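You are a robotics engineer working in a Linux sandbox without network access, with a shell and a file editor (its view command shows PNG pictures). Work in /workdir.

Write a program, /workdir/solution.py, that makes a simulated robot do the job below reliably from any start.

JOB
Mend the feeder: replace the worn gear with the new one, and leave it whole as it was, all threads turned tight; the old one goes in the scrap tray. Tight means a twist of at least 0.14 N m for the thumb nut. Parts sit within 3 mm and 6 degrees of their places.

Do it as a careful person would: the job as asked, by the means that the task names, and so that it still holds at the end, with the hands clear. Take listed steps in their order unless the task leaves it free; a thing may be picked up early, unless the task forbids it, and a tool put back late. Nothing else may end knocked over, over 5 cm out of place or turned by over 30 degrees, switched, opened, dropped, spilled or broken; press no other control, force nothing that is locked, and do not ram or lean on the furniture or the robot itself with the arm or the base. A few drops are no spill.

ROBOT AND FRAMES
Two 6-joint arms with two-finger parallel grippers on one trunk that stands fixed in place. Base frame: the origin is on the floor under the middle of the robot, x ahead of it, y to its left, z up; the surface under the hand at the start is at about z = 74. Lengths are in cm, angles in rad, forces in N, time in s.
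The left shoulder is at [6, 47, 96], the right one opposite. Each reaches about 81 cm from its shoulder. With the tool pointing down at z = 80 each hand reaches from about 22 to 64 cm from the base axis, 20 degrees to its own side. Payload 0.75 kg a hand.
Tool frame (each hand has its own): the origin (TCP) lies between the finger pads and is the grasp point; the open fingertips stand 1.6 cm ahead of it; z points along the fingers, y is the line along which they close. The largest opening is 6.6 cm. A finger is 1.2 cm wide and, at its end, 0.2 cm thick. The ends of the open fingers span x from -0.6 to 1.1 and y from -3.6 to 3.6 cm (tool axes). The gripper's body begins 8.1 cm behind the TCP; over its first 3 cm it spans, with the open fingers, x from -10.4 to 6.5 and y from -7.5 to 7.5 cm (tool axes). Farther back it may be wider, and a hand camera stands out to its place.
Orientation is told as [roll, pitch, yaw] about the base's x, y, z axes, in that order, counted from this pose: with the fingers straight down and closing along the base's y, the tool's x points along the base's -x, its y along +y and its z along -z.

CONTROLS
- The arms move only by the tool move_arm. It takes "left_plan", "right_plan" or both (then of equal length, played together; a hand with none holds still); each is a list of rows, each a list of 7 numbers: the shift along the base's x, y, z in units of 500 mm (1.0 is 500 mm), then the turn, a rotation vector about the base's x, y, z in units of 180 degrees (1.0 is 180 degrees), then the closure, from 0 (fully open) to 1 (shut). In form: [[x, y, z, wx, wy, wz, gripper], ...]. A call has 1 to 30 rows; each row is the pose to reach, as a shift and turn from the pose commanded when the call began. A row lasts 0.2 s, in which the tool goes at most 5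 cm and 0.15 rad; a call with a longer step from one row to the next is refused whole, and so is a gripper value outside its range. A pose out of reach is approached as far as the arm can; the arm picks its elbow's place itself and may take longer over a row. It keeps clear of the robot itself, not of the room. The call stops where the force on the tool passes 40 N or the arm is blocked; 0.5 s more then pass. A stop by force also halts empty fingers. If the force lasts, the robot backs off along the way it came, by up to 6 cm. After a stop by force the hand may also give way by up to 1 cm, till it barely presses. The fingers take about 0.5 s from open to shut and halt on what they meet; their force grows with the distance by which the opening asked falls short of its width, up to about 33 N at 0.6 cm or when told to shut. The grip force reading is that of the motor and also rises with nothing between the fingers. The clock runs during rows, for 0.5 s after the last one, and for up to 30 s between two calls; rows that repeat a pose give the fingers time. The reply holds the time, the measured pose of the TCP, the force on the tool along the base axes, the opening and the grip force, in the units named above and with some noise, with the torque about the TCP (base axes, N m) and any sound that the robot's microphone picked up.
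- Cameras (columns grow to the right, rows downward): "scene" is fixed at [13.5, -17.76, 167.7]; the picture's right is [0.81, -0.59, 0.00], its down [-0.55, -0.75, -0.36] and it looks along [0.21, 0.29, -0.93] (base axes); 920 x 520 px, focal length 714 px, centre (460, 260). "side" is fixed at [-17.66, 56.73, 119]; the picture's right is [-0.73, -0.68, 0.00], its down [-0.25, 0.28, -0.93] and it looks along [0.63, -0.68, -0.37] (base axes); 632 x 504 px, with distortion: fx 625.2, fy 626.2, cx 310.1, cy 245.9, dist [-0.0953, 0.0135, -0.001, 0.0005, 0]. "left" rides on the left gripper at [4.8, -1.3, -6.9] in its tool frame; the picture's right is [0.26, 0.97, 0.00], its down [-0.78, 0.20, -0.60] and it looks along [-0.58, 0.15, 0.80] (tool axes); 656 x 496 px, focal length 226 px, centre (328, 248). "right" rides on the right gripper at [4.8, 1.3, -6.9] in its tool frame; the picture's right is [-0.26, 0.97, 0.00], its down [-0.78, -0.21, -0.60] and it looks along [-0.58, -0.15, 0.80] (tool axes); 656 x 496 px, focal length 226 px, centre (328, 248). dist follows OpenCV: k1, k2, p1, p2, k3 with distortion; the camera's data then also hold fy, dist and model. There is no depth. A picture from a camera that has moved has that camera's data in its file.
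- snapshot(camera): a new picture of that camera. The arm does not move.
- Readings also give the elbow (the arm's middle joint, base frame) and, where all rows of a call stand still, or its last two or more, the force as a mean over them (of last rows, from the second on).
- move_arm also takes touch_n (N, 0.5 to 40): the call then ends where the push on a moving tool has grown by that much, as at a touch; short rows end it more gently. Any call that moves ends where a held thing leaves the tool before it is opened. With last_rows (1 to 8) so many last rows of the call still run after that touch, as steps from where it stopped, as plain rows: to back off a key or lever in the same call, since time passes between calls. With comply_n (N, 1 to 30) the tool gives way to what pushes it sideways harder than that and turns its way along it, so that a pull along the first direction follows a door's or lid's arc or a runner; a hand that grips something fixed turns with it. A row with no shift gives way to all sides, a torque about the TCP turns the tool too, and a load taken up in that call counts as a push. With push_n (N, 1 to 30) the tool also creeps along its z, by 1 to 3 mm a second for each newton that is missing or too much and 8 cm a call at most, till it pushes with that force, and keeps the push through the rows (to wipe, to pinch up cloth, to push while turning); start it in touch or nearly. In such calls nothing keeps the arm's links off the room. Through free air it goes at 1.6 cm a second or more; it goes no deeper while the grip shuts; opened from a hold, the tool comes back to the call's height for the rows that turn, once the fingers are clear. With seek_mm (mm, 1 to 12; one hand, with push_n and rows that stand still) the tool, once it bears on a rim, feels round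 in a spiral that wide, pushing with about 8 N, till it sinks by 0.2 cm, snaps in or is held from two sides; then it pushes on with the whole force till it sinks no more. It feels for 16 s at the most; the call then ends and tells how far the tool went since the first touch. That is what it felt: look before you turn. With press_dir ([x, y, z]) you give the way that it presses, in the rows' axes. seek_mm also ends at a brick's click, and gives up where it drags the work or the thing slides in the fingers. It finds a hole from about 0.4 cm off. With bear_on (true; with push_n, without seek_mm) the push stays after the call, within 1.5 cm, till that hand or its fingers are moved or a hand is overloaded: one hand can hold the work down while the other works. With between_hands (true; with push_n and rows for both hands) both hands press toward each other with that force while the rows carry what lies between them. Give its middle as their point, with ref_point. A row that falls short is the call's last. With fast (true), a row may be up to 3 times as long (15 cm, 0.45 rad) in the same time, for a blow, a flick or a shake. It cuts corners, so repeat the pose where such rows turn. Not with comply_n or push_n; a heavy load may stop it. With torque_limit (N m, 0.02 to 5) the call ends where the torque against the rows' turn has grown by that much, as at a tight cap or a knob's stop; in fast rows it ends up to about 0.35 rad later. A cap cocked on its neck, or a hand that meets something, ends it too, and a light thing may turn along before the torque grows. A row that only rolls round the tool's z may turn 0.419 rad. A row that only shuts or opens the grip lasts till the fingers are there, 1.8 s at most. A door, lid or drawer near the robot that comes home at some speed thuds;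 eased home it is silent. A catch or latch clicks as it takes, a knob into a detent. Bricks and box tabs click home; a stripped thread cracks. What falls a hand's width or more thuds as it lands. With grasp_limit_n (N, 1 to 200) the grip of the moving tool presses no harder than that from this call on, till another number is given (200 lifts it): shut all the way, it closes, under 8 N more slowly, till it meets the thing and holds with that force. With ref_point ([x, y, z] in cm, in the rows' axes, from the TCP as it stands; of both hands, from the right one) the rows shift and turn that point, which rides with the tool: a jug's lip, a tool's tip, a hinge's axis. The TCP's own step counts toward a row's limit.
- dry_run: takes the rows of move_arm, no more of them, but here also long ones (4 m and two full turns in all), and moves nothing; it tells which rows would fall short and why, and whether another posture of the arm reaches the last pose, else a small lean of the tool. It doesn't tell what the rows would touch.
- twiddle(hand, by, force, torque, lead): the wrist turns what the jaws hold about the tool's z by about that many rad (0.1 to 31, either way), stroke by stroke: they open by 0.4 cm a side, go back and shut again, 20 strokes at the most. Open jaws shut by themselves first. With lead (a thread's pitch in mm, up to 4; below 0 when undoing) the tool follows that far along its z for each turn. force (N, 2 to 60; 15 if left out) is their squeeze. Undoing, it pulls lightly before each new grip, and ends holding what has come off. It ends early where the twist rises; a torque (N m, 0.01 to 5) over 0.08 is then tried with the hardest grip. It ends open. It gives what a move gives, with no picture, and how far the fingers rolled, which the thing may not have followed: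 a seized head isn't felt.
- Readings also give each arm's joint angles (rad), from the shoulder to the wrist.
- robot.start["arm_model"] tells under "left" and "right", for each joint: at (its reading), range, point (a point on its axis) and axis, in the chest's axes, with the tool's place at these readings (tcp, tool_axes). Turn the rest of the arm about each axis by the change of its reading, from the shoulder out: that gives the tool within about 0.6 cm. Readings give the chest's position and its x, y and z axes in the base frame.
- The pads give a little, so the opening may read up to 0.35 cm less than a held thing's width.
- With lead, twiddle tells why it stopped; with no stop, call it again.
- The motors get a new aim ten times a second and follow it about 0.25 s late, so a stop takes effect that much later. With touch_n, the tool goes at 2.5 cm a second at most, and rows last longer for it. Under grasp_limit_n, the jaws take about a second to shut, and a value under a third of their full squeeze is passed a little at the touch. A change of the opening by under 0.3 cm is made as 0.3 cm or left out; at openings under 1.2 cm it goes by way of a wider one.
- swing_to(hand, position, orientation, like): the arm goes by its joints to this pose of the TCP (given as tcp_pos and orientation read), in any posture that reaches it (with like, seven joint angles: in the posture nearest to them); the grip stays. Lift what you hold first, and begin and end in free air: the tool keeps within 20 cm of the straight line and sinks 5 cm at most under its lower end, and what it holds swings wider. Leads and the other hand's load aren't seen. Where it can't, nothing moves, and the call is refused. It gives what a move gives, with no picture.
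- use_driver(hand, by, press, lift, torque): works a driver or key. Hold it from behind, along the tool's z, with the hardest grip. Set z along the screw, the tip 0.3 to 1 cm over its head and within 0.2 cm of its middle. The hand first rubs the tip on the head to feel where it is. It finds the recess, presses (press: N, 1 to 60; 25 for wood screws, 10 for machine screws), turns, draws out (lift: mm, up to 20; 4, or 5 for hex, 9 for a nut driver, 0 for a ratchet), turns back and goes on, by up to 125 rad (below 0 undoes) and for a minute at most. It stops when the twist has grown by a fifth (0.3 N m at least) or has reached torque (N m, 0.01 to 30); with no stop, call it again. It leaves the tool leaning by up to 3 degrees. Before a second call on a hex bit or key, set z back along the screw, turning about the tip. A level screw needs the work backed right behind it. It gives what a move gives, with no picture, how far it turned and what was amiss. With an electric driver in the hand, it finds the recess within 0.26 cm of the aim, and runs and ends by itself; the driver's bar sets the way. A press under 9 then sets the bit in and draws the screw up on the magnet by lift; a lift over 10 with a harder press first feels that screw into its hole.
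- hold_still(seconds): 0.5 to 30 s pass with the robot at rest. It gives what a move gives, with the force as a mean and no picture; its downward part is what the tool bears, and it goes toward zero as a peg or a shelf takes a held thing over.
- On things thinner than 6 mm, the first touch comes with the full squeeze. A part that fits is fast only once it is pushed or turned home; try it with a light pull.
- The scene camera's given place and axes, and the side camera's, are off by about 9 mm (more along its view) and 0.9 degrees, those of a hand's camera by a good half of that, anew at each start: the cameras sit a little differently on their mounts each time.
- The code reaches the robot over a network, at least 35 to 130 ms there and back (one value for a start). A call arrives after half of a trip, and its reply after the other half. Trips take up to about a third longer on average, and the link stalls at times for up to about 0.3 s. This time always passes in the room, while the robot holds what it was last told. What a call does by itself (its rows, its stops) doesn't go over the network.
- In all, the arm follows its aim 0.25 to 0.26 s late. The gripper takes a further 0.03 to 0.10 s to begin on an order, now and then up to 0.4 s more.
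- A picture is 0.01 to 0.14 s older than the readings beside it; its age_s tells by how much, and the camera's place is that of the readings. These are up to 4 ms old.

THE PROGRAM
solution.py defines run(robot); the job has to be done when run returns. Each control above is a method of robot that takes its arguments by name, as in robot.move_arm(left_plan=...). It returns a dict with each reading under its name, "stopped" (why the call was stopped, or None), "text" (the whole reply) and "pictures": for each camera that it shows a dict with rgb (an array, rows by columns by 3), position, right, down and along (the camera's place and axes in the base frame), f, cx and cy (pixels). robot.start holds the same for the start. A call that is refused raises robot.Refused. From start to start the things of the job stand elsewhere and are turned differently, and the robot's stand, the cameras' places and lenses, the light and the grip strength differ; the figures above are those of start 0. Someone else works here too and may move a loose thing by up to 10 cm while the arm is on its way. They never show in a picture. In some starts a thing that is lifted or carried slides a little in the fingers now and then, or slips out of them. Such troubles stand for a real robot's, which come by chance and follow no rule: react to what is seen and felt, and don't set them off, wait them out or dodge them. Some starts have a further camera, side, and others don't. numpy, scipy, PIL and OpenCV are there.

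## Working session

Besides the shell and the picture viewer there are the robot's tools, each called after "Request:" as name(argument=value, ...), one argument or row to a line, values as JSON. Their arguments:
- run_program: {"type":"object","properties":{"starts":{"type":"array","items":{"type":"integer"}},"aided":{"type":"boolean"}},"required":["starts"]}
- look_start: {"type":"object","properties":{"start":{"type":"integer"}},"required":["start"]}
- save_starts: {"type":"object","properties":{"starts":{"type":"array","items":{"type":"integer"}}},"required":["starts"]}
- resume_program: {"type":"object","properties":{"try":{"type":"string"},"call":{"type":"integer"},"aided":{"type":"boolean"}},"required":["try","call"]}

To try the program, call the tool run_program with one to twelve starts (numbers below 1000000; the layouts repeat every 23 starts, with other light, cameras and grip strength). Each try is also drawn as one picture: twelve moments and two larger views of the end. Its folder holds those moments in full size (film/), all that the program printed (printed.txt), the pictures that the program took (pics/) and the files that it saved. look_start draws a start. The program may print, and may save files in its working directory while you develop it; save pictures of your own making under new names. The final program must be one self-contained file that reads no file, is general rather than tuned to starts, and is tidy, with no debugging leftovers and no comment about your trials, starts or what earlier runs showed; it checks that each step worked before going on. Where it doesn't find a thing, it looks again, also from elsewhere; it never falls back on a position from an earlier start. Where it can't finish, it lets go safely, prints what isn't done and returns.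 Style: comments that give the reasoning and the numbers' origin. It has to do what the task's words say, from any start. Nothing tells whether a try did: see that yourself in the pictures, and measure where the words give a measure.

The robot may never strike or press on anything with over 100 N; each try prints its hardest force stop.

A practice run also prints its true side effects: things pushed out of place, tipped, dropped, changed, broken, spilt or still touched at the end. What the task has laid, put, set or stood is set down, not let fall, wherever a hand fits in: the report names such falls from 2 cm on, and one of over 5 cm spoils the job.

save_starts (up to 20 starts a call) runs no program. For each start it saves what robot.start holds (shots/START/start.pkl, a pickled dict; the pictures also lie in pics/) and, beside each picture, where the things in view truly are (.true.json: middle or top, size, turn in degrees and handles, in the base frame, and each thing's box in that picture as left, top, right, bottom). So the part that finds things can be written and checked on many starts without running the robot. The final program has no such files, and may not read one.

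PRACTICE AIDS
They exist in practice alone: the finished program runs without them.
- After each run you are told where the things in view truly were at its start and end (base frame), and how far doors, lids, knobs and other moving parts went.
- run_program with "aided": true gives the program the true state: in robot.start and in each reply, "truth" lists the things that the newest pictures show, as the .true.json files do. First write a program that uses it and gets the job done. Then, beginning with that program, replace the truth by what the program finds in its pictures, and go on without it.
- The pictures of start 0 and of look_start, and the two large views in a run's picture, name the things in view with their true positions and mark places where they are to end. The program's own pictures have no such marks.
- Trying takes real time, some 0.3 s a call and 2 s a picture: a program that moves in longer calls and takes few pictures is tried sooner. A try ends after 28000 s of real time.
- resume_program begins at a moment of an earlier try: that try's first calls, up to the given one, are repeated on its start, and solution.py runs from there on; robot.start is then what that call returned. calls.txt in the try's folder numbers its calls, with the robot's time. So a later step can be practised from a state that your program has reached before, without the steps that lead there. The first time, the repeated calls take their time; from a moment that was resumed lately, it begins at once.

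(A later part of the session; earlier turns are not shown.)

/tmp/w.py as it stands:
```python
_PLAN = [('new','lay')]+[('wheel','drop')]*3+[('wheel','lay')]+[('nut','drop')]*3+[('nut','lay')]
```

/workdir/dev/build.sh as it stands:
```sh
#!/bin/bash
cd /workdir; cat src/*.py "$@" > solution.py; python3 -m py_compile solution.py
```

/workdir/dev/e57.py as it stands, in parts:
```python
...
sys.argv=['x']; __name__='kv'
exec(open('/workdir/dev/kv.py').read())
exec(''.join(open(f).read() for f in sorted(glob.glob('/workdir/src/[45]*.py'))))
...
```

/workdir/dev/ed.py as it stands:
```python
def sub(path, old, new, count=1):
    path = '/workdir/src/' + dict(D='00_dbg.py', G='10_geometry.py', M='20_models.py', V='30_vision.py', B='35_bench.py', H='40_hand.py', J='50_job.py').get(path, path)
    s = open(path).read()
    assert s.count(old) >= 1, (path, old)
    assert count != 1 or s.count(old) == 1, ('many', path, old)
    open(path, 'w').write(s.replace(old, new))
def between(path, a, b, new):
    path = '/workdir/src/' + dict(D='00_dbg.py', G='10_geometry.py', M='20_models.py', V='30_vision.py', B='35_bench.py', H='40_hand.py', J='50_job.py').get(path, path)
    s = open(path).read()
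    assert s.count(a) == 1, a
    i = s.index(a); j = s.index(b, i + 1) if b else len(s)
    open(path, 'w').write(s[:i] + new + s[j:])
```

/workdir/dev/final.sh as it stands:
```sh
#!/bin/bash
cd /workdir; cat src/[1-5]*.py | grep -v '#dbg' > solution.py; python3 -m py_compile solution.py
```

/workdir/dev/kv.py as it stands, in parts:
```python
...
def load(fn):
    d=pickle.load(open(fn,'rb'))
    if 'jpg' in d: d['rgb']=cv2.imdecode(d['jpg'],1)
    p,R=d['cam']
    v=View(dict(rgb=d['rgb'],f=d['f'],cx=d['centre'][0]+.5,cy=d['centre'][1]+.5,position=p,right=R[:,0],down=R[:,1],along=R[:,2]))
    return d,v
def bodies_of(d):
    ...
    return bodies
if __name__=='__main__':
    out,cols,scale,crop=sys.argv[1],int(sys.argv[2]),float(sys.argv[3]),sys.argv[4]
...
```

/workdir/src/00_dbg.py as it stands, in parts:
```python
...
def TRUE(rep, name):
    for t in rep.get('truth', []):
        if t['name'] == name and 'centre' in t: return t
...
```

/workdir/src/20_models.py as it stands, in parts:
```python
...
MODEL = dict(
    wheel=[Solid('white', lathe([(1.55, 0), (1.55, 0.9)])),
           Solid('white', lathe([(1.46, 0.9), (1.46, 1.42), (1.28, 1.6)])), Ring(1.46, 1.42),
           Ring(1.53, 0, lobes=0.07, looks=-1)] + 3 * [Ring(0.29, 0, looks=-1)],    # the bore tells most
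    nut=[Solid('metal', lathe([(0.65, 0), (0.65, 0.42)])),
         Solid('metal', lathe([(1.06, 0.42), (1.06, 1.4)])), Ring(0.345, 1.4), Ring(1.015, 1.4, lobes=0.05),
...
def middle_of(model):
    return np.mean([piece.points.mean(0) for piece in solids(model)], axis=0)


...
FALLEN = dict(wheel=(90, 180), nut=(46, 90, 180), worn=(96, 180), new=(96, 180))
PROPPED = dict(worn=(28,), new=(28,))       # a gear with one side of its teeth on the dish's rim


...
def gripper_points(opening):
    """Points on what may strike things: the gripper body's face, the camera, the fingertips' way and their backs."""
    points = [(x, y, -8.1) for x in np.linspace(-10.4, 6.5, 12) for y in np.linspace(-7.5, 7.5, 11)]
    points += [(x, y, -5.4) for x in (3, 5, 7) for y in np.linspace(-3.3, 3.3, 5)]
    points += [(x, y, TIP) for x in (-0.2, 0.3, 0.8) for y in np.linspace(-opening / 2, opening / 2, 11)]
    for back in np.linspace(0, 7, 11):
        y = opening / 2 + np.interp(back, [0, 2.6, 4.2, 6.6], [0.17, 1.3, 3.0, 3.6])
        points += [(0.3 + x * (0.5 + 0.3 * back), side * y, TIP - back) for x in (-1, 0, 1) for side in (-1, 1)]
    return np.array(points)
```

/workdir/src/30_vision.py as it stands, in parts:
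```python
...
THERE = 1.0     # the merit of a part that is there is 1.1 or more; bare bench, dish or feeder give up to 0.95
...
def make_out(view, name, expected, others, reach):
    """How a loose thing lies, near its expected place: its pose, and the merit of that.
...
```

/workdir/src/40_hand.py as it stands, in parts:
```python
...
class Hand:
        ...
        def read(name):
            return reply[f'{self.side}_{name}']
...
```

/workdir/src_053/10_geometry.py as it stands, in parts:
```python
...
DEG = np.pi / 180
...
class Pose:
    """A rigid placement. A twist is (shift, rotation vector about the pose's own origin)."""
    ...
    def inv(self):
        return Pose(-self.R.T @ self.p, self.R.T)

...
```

```bash
cd /workdir/dev; cat > e61.py <<'EOF'
from ed import *
sub('M', '''    """Points on what may strike things: the gripper body's face, the camera, the fingertips' way and their backs."""
    points = [(x, y, -8.1) for x in np.linspace(-10.4, 6.5, 12) for y in np.linspace(-7.5, 7.5, 11)]
''', '''    """Points on what may strike things: the gripper's body, the camera, the fingertips' way and their backs."""
    points = [(x, y, -8.1) for x in np.linspace(-10.4, 6.5, 12) for y in np.linspace(-7.5, 7.5, 11)]
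    points += [(x, y, z) for x in (-11.5, 7) for y in np.linspace(-7.5, 7.5, 11) for z in (-11.1, -14)]    # wider there
''')
EOF
python3 e61.py; cd ..; echo "_PLAN = [('new','drop')]*3 + [('new','lay')] + [('wheel','drop')]*3 + [('wheel','lay')] + [('nut','drop')]*2 + [('nut','lay')]" > /tmp/w.py; dev/build.sh /tmp/w.py dev/x_dish.py; awk 'length>120 && !/#dbg/' src/[1-5]*.py
```

```text
(no output)
```

Request:
run_program(
  starts=[2061,2067,2070,2060,2062],
  aided=true,
)

```text
start 2061: the program ran to its end; ended at 1161 s after 850 calls; force stops 0; side effects: none; picture: runs/060_start2061/film.png
truly, at the start (base frame, cm): new gear middle [27.8, 19.8, 75.4], turned -103.0 degrees; feeder cover middle [36.0, 10.0, 81.6], turned -90.0 degrees; thumb nut middle [36.0, 6.7, 82.7], turned -90.0 degrees; feed wheel middle [36.0, 10.0, 83.2], turned -90.0 degrees; worn gear middle [36.0, 10.0, 80.0], turned -90.0 degrees; scrap tray top [37.1, -6.3, 74.4], turned -55.0 degrees; terminal block middle [38.0, 40.2, 75.8], turned -90.0 degrees; blue fuse middle [32.5, 40.2, 75.8], turned -90.0 degrees; spares dish middle [27.8, 19.8, 74.6], turned -103.0 degrees; memory card middle [43.5, 43.0, 76.2], turned -90.0 degrees; feeder leaflet middle [59.0, 15.4, 87.3], turned -87.0 degrees; module stand middle [38.0, 43.0, 74.7], turned -90.0 degrees; terminal block middle [38.0, 45.8, 75.8], turned -90.0 degrees; red fuse middle [32.5, 45.8, 75.8], turned -90.0 degrees; scrap tray middle [37.1, -6.3, 75.1], turned -55.0 degrees; printer controller middle [38.5, 64.0, 76.5], turned -90.0 degrees
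truly, at the end (base frame, cm): new gear middle [26.9, -1.2, 75.0], turned 155.0 degrees; feeder cover middle [36.0, 10.0, 81.6], turned -90.0 degrees; thumb nut middle [27.7, 28.8, 74.7], turned 126.0 degrees; feed wheel middle [37.8, 22.7, 74.8], turned 167.0 degrees; worn gear middle [36.0, 10.0, 80.0], turned -90.0 degrees; scrap tray top [37.1, -6.3, 74.4], turned -55.0 degrees; red fuse middle [32.5, 45.8, 75.8], turned -90.0 degrees; blue fuse middle [32.5, 40.2, 75.8], turned -90.0 degrees; terminal block middle [38.0, 45.8, 75.8], turned -90.0 degrees; terminal block middle [38.0, 40.2, 75.8], turned -90.0 degrees; module stand middle [38.0, 43.0, 74.7], turned -90.0 degrees; memory card middle [43.5, 43.0, 76.2], turned -90.0 degrees; fan bridge middle [22.0, 64.0, 74.7], turned -87.0 degrees; spares dish middle [27.1, 19.5, 74.6], turned -105.0 degrees; printer controller middle [38.5, 64.0, 76.5], turned -90.0 degrees
Trying again: the new gear was dropped.
Trying again: the new gear was dropped.
Trying again: the new gear was dropped.
Trying again: the new gear is not where it was.
Trying again: the feed wheel was dropped.
Trying again: the feed wheel is not where it was.
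Trying again: the feed wheel was dropped.
Trying again: the feed wheel was dropped.
Trying again: the thumb nut was dropped.
Trying again: the thumb nut was dropped.
Trying again: the fingers came down on something at the thumb nut.
Trying again: the thumb nut is not where it was.
Trying again: the thumb nut is not where it was.
Trying again: the thumb nut is not where it was.

start 2067: the program ran to its end; ended at 1123 s after 823 calls; force stops 0; side effects: none; picture: runs/060_start2067/film.png
truly, at the start (base frame, cm): new gear middle [35.3, 14.2, 75.4], turned -120.0 degrees; feeder cover middle [46.0, 10.0, 81.6], turned -90.0 degrees; thumb nut middle [46.0, 6.7, 82.7], turned -90.0 degrees; feed wheel middle [46.0, 10.0, 83.2], turned -90.0 degrees; worn gear middle [46.0, 10.0, 80.0], turned -90.0 degrees; scrap tray top [51.8, -1.9, 74.4], turned -93.0 degrees; spares dish middle [35.3, 14.2, 74.6], turned -120.0 degrees; blue fuse middle [42.5, 40.2, 75.8], turned -90.0 degrees; scrap tray middle [51.8, -1.9, 75.1], turned -93.0 degrees; terminal block middle [48.0, 40.2, 75.8], turned -90.0 degrees; red fuse middle [42.5, 45.8, 75.8], turned -90.0 degrees; module stand middle [48.0, 43.0, 74.7], turned -90.0 degrees; terminal block middle [48.0, 45.8, 75.8], turned -90.0 degrees; memory card middle [53.5, 43.0, 76.2], turned -90.0 degrees; feeder leaflet middle [68.6, 2.8, 87.3], turned -91.0 degrees
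truly, at the end (base frame, cm): new gear middle [34.9, 3.7, 75.0], turned 80.0 degrees; feeder cover middle [46.0, 10.0, 81.6], turned -90.0 degrees; thumb nut middle [39.0, 22.6, 74.7], turned 64.0 degrees; feed wheel middle [45.8, 22.7, 74.8], turned 148.0 degrees; worn gear middle [46.0, 10.0, 80.0], turned -90.0 degrees; scrap tray top [51.8, -1.9, 74.4], turned -93.0 degrees; red fuse middle [42.5, 45.8, 75.8], turned -90.0 degrees; blue fuse middle [42.5, 40.2, 75.8], turned -90.0 degrees; terminal block middle [48.0, 45.8, 75.8], turned -90.0 degrees; terminal block middle [48.0, 40.2, 75.8], turned -90.0 degrees; fan bridge middle [32.0, 64.0, 74.7], turned -87.0 degrees; module stand middle [48.0, 43.0, 74.7], turned -90.0 degrees; memory card middle [53.5, 43.0, 76.2], turned -90.0 degrees; printer controller middle [48.5, 64.0, 76.5], turned -90.0 degrees; spares dish middle [35.6, 13.8, 74.6], turned -121.0 degrees
Trying again: the new gear was dropped.
Trying again: the new gear was dropped.
Trying again: the new gear was dropped.
Trying again: the feed wheel was dropped.
Trying again: the feed wheel was dropped.
Trying again: the feed wheel is not where it was.
Trying again: the feed wheel was dropped.
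Trying again: the thumb nut was dropped.
Trying again: the thumb nut was dropped.

start 2070: the program ran to its end; ended at 742 s after 454 calls; force stops 0; side effects: none; picture: runs/060_start2070/film.png
truly, at the start (base frame, cm): new gear middle [28.9, 13.4, 75.4], turned -53.0 degrees; feeder cover middle [41.0, 5.0, 81.6], turned -90.0 degrees; thumb nut middle [41.0, 1.7, 82.7], turned -90.0 degrees; feed wheel middle [41.0, 5.0, 83.2], turned -90.0 degrees; worn gear middle [41.0, 5.0, 80.0], turned -90.0 degrees; scrap tray top [41.4, -10.9, 74.4], turned -109.0 degrees; scrap tray middle [41.4, -10.9, 75.1], turned -109.0 degrees; spares dish middle [28.9, 13.4, 74.6], turned -53.0 degrees; blue fuse middle [37.5, 35.2, 75.8], turned -90.0 degrees; terminal block middle [43.0, 35.2, 75.8], turned -90.0 degrees; feeder leaflet middle [62.1, 1.6, 87.3], turned -91.0 degrees; red fuse middle [37.5, 40.8, 75.8], turned -90.0 degrees; module stand middle [43.0, 38.0, 74.7], turned -90.0 degrees; terminal block middle [43.0, 40.8, 75.8], turned -90.0 degrees; memory card middle [48.5, 38.0, 76.2], turned -90.0 degrees
truly, at the end (base frame, cm): new gear middle [29.9, 2.0, 75.0], turned 60.0 degrees; feeder cover middle [41.0, 5.0, 81.6], turned -90.0 degrees; thumb nut middle [41.0, 1.7, 82.7], turned -90.0 degrees; feed wheel middle [30.3, 16.6, 75.7], turned -33.0 degrees; worn gear middle [41.0, 5.0, 80.0], turned -90.0 degrees; scrap tray top [41.4, -10.9, 74.4], turned -109.0 degrees; red fuse middle [37.5, 40.8, 75.8], turned -90.0 degrees; blue fuse middle [37.5, 35.2, 75.8], turned -90.0 degrees; fan bridge middle [27.0, 59.0, 74.7], turned -87.0 degrees; terminal block middle [43.0, 40.8, 75.8], turned -90.0 degrees; terminal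 block middle [43.0, 35.2, 75.8], turned -90.0 degrees; module stand middle [43.0, 38.0, 74.7], turned -90.0 degrees; memory card middle [48.5, 38.0, 76.2], turned -90.0 degrees; printer controller middle [43.5, 59.0, 76.5], turned -90.0 degrees; spares dish middle [28.8, 13.2, 74.6], turned -54.0 degrees; scrap tray middle [41.4, -10.9, 75.1], turned -109.0 degrees
Trying again: the new gear was dropped.
Trying again: the new gear was dropped.
Trying again: the new gear was dropped.
Trying again: the feed wheel was dropped.
Trying again: the feed wheel is not where it was.
Trying again: the feed wheel is not where it was.
Trying again: the feed wheel is not to be seen.
Trying again: the feed wheel is not where it was.
Trying again: the feed wheel is not where it was.
Trying again: the feed wheel is not to be seen.
Trying again: the feed wheel is not where it was.
Trying again: the feed wheel is not where it was.
Trying again: the feed wheel is not to be seen.
Trying again: the feed wheel is not where it was.
Trying again: the feed wheel is not where it was.
Trying again: the feed wheel is not to be seen.
Trying again: the feed wheel is not where it was.
Trying again: the feed wheel is not where it was.
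Trying again: the feed wheel is not to be seen.
Trying again: the feed wheel is not where it was.
Not finished: all tries to get clear of the feed wheel have failed.
Not done: get clear of the feed wheel; find the feed wheel; put on 6 the feed wheel

start 2060: the program ran to its end; ended at 891 s after 628 calls; force stops 0; side effects: none; picture: runs/060_start2060/film.png
truly, at the start (base frame, cm): new gear middle [28.9, 1.9, 75.4], turned -96.0 degrees; feeder cover middle [41.0, -5.0, 81.6], turned -90.0 degrees; thumb nut middle [41.0, -8.3, 82.7], turned -90.0 degrees; feed wheel middle [41.0, -5.0, 83.2], turned -90.0 degrees; worn gear middle [41.0, -5.0, 80.0], turned -90.0 degrees; scrap tray top [41.9, 7.6, 74.4], turned -66.0 degrees; blue fuse middle [37.5, 25.2, 75.8], turned -90.0 degrees; terminal block middle [43.0, 25.2, 75.8], turned -90.0 degrees; scrap tray middle [41.9, 7.6, 75.1], turned -66.0 degrees; red fuse middle [37.5, 30.8, 75.8], turned -90.0 degrees; spares dish middle [28.9, 1.9, 74.6], turned -96.0 degrees; terminal block middle [43.0, 30.8, 75.8], turned -90.0 degrees; module stand middle [43.0, 28.0, 74.7], turned -90.0 degrees; memory card middle [48.5, 28.0, 76.2], turned -90.0 degrees
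truly, at the end (base frame, cm): new gear middle [29.4, -8.7, 75.0], turned -3.0 degrees; feeder cover middle [41.0, -5.0, 81.6], turned -90.0 degrees; thumb nut middle [31.5, -14.9, 74.7], turned -100.0 degrees; feed wheel middle [40.5, -18.7, 74.8], turned -12.0 degrees; worn gear middle [41.0, -5.0, 80.0], turned -90.0 degrees; scrap tray top [41.9, 7.6, 74.4], turned -66.0 degrees; fan bridge middle [27.0, 49.0, 74.7], turned -87.0 degrees; red fuse middle [37.5, 30.8, 75.8], turned -90.0 degrees; printer controller middle [43.5, 49.0, 76.5], turned -90.0 degrees; terminal block middle [43.0, 30.8, 75.8], turned -90.0 degrees; blue fuse middle [37.5, 25.2, 75.8], turned -90.0 degrees; stepper driver middle [38.5, 66.6, 75.7], turned -86.0 degrees; module stand middle [43.0, 28.0, 74.7], turned -90.0 degrees; terminal block middle [43.0, 25.2, 75.8], turned -90.0 degrees; memory card middle [48.5, 28.0, 76.2], turned -90.0 degrees; stepper driver middle [43.9, 66.6, 75.7], turned -98.0 degrees
Trying again: the new gear was dropped.
Trying again: the new gear was dropped.
Trying again: the new gear was dropped.
Trying again: the feed wheel was dropped.
Trying again: the feed wheel was dropped.
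Trying again: the feed wheel was dropped.
Trying again: the thumb nut was dropped.
Trying again: the thumb nut slipped out of the fingers.
Trying again: the thumb nut is not where it was.
Trying again: the thumb nut was dropped.
Trying again: the thumb nut is not where it was.

start 2062: the program ran to its end; ended at 1107 s after 852 calls; force stops 0; side effects: none; picture: runs/060_start2062/film.png
truly, at the start (base frame, cm): new gear middle [28.1, 27.2, 75.4], turned -78.0 degrees; feeder cover middle [41.0, 15.0, 81.6], turned -90.0 degrees; thumb nut middle [41.0, 11.7, 82.7], turned -90.0 degrees; feed wheel middle [41.0, 15.0, 83.2], turned -90.0 degrees; worn gear middle [41.0, 15.0, 80.0], turned -90.0 degrees; scrap tray top [36.5, -1.5, 74.4], turned -64.0 degrees; scrap tray middle [36.5, -1.5, 75.1], turned -64.0 degrees; blue fuse middle [37.5, 45.2, 75.8], turned -90.0 degrees; terminal block middle [43.0, 45.2, 75.8], turned -90.0 degrees; spares dish middle [28.1, 27.2, 74.6], turned -78.0 degrees; red fuse middle [37.5, 50.8, 75.8], turned -90.0 degrees; terminal block middle [43.0, 50.8, 75.8], turned -90.0 degrees; memory card middle [48.5, 48.0, 76.2], turned -90.0 degrees; module stand middle [43.0, 48.0, 74.7], turned -90.0 degrees; feeder leaflet middle [63.6, 17.1, 87.3], turned -82.0 degrees
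truly, at the end (base frame, cm): new gear middle [39.9, 29.0, 75.0], turned -112.0 degrees; feeder cover middle [41.0, 15.0, 81.6], turned -90.0 degrees; thumb nut middle [45.8, 26.0, 74.7], turned -120.0 degrees; feed wheel middle [29.9, 12.1, 74.8], turned -159.0 degrees; worn gear middle [41.0, 15.0, 80.0], turned -90.0 degrees; scrap tray top [36.5, -1.5, 74.4], turned -64.0 degrees; blue fuse middle [37.5, 45.2, 75.8], turned -90.0 degrees; terminal block middle [43.0, 45.2, 75.8], turned -90.0 degrees; terminal block middle [43.0, 50.8, 75.8], turned -90.0 degrees; module stand middle [43.0, 48.0, 74.7], turned -90.0 degrees; spares dish middle [28.9, 26.7, 74.6], turned -78.0 degrees; memory card middle [48.5, 48.0, 76.2], turned -90.0 degrees; fan bridge middle [27.0, 69.0, 74.7], turned -87.0 degrees; printer controller middle [43.5, 69.0, 76.5], turned -90.0 degrees
Trying again: the new gear was dropped.
Trying again: the new gear was dropped.
Trying again: the new gear was dropped.
Trying again: the feed wheel was dropped.
Trying again: the feed wheel was dropped.
Trying again: the feed wheel was dropped.
Trying again: the thumb nut was dropped.
Trying again: the thumb nut was dropped.
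```

```bash
cd /workdir; d=runs/060_start2070; grep 'TRUE wheel\|^spot wheel\|^sight wheel\|MISHAP' $d/log.txt | sed 's/ est-true.* yaw/ yaw/' | cut -c1-130 | sed -n 1,16p; ls $d | grep 'wheel_pick' | head -3; f=($(ls $d/k*wheel_pick_up.pkl)); python3 dev/kv.py v/w1.png 3 2 230,130,440,330 ${f[0]} ${f[1]} ${f[2]}; grep -h 'TRUE wheel\|TRUE nut\|TRUE new' runs/05[5-9]*/log.txt runs/060*/log.txt | sed 's/^ *TRUE \([a-z]*\).* tilt \([0-9]*\) est.*/\1 \2/' | sort | uniq -c | awk '$3>3' | sort -k2,2 -k3,3n | awk '{printf "%s:%s(%s) ",$2,$3,$1}'
```

```text
MISHAP the new gear was dropped #34
MISHAP the new gear was dropped #104
MISHAP the new gear was dropped #175
MISHAP the feed wheel was dropped #247
sight wheel ['0.62 [-10.59  10.95]', '0.56 [-10.55  11.74]', '0.38 [-10.55  11.74]', '0.38 [-10.56  11.74]', '0.12 [-20.46 -15.98]
      TRUE wheel [-10.7  11.6   0.9] yaw -33.00 tilt 150 est tilt 0.00
spot wheel 0.69 tilt 90.00 [-12.55  13.18   1.87] moved [-1.4   3.05  1.47]
      TRUE wheel [-10.7  11.6   0.9] yaw -33.00 tilt 150 est tilt 90.00
MISHAP the feed wheel is not where it was #259
sight wheel ['0.55 [-10.54  11.76]', '0.46 [-10.45  10.94]', '0.38 [-10.54  11.76]', '0.38 [-10.54  11.76]', '0.08 [-20.43 -16.01]
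      TRUE wheel [-10.7  11.6   0.9] yaw -33.00 tilt 150 est tilt 0.00
spot wheel 0.76 tilt 90.00 [-9.69  8.73  2.02] moved [ 0.96 -2.95  1.62]
      TRUE wheel [-10.7  11.6   0.9] yaw -33.00 tilt 150 est tilt 90.00
MISHAP the feed wheel is not where it was #271
sight wheel ['0.39 [-10.55  11.76]', '0.30 [-10.53  11.  ]', '0.21 [-10.55  11.76]', '0.20 [-10.55  11.75]', '0.05 [-20.41 -16.03]
sight wheel ['0.25 [-10.39  11.58]', '0.05 [ -0.03 -16.74]', '0.02 [  0.39 -16.98]']
k030_wheel_pick_up.pkl
k032_wheel_pick_up.pkl
k038_wheel_pick_up.pkl
new:14(2) new:15(2) new:17(1) new:18(2) new:19(1) new:23(1) new:25(1) new:26(17) new:27(1) new:28(3) new:29(1) new:31(1) new:33(1) new:34(1) new:36(3) new:37(1) new:38(1) new:43(1) new:44(2) new:45(5) new:46(1) new:47(1) new:54(2) new:55(1) new:59(1) new:62(2) new:75(1) new:89(1) new:90(49) new:91(1) new:92(1) new:93(2) new:95(1) new:96(1) new:97(1) new:98(2) new:100(3) new:101(6) new:103(179) new:104(2) new:106(1) new:180(16) nut:15(6) nut:24(2) nut:33(2) nut:34(1) nut:35(1) nut:38(3) nut:40(1) nut:41(4) nut:44(2) nut:45(1) nut:46(17) nut:90(62) nut:91(1) nut:92(1) nut:103(3) nut:105(3) nut:114(1) nut:115(1) nut:180(32) wheel:13(1) wheel:14(13) wheel:15(3) wheel:17(1) wheel:23(3) wheel:24(7) wheel:25(3) wheel:26(1) wheel:28(2) wheel:29(2) wheel:37(1) wheel:45(1) wheel:48(5) wheel:69(1) wheel:70(1) wheel:71(3) wheel:72(4) wheel:73(21) wheel:74(8) wheel:75(6) wheel:90(137) wheel:92(2) wheel:93(7) wheel:94(23) wheel:95(9) wheel:96(3) wheel:102(1) wheel:103(11) wheel:104(3) wheel:105(1) wheel:112(4) wheel:150(22) wheel:152(1) wheel:170(1) wheel:180(286) 
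```

View /workdir/v/w1.png

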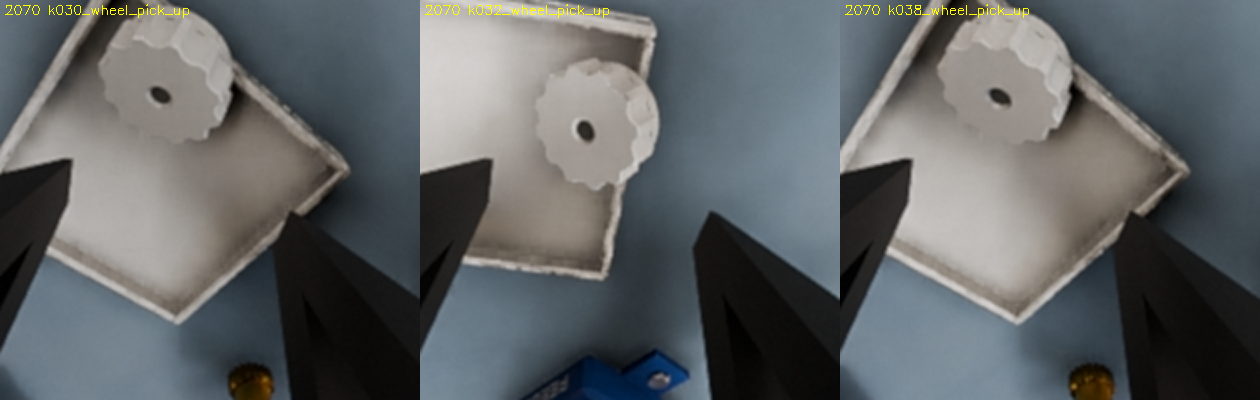

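```bash
cd /workdir/dev; cat > e62.py <<'EOF'
from ed import *
sub('M', """PROPPED = dict(worn=(28,), new=(28,))       # a gear with one side of its teeth on the dish's rim
""", """PROPPED = dict(wheel=(28, 152), worn=(28,), new=(28,))      # with one side on the dish's rim
""")
EOF
python3 e62.py; cat > q3.py <<'EOF'
import sys, glob
sys.argv=sys.argv[:1]
exec(open('/workdir/dev/kv.py').read().replace("__name__=='__main__'","0"))
LOG=lambda *a: None
from multiprocessing import Pool
def one(fn):
    d,v=load(fn)
    t=TRUE(d,'feed wheel') if d.get('truth') else None
    if not t or 'wheel' not in d['loose'] or 'dish' not in d['loose']: return
    e=Pose(*d['loose'].pop('wheel'))
    dish=Pose(*d['loose']['dish'])
    if np.abs(dish.inv()@(e@middle_of(MODEL['wheel'])))[:2].max()>6.5: return
    pose,m=make_out(v,'wheel',e,bodies_of(d),45)
    return fn[14:], t['tilt'], round(e.tilt/DEG), round(pose.tilt/DEG), round(m,2)
fs=sorted(glob.glob('/workdir/runs/057*/k*wheel_pick_up.pkl')+glob.glob('/workdir/runs/060*/k*wheel_pick_up.pkl'))
with Pool(2) as p: res=[r for r in p.map(one,fs) if r]
print(len(res))
for r in res:
    if abs(r[1]-r[3])>12 or r[4]<THERE or 5<r[1]<80 or 100<r[1]<175: print(r)
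EOF
timeout 570 python3 q3.py
```

```text
80
('057_start2064/k018_wheel_pick_up.pkl', 0, 0, 0, np.float64(0.95))
('060_start2061/k036_wheel_pick_up.pkl', 0, 0, 0, np.float64(0.9))
('060_start2067/k055_wheel_pick_up.pkl', 0, 0, 0, np.float64(0.91))
('060_start2070/k030_wheel_pick_up.pkl', 150, 0, 90, np.float64(0.73))
('060_start2070/k032_wheel_pick_up.pkl', 150, 0, 152, np.float64(1.38))
('060_start2070/k038_wheel_pick_up.pkl', 150, 0, 152, np.float64(1.19))
('060_start2070/k040_wheel_pick_up.pkl', 150, 0, 152, np.float64(1.49))
('060_start2070/k046_wheel_pick_up.pkl', 150, 0, 90, np.float64(0.71))
('060_start2070/k048_wheel_pick_up.pkl', 150, 0, 152, np.float64(1.38))
('060_start2070/k054_wheel_pick_up.pkl', 150, 0, 152, np.float64(1.17))
('060_start2070/k056_wheel_pick_up.pkl', 150, 0, 152, np.float64(1.34))
('060_start2070/k062_wheel_pick_up.pkl', 150, 0, 152, np.float64(1.21))
('060_start2070/k064_wheel_pick_up.pkl', 150, 0, 152, np.float64(1.39))
('060_start2070/k070_wheel_pick_up.pkl', 150, 0, 152, np.float64(1.34))
```

```bash
cd /workdir; dev/final.sh; awk 'length>120' solution.py; grep -n 'dbg\|LOG\|KEEP\|TRUTH\|STATE\|open(' solution.py; wc -l solution.py; cp solution.py dev/final_061.py; rm -rf src_061; cp -r src src_061; python3 -m pyflakes solution.py 2>&1 | head
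```

```text
1877 solution.py
python3.13: No module named pyflakes
```

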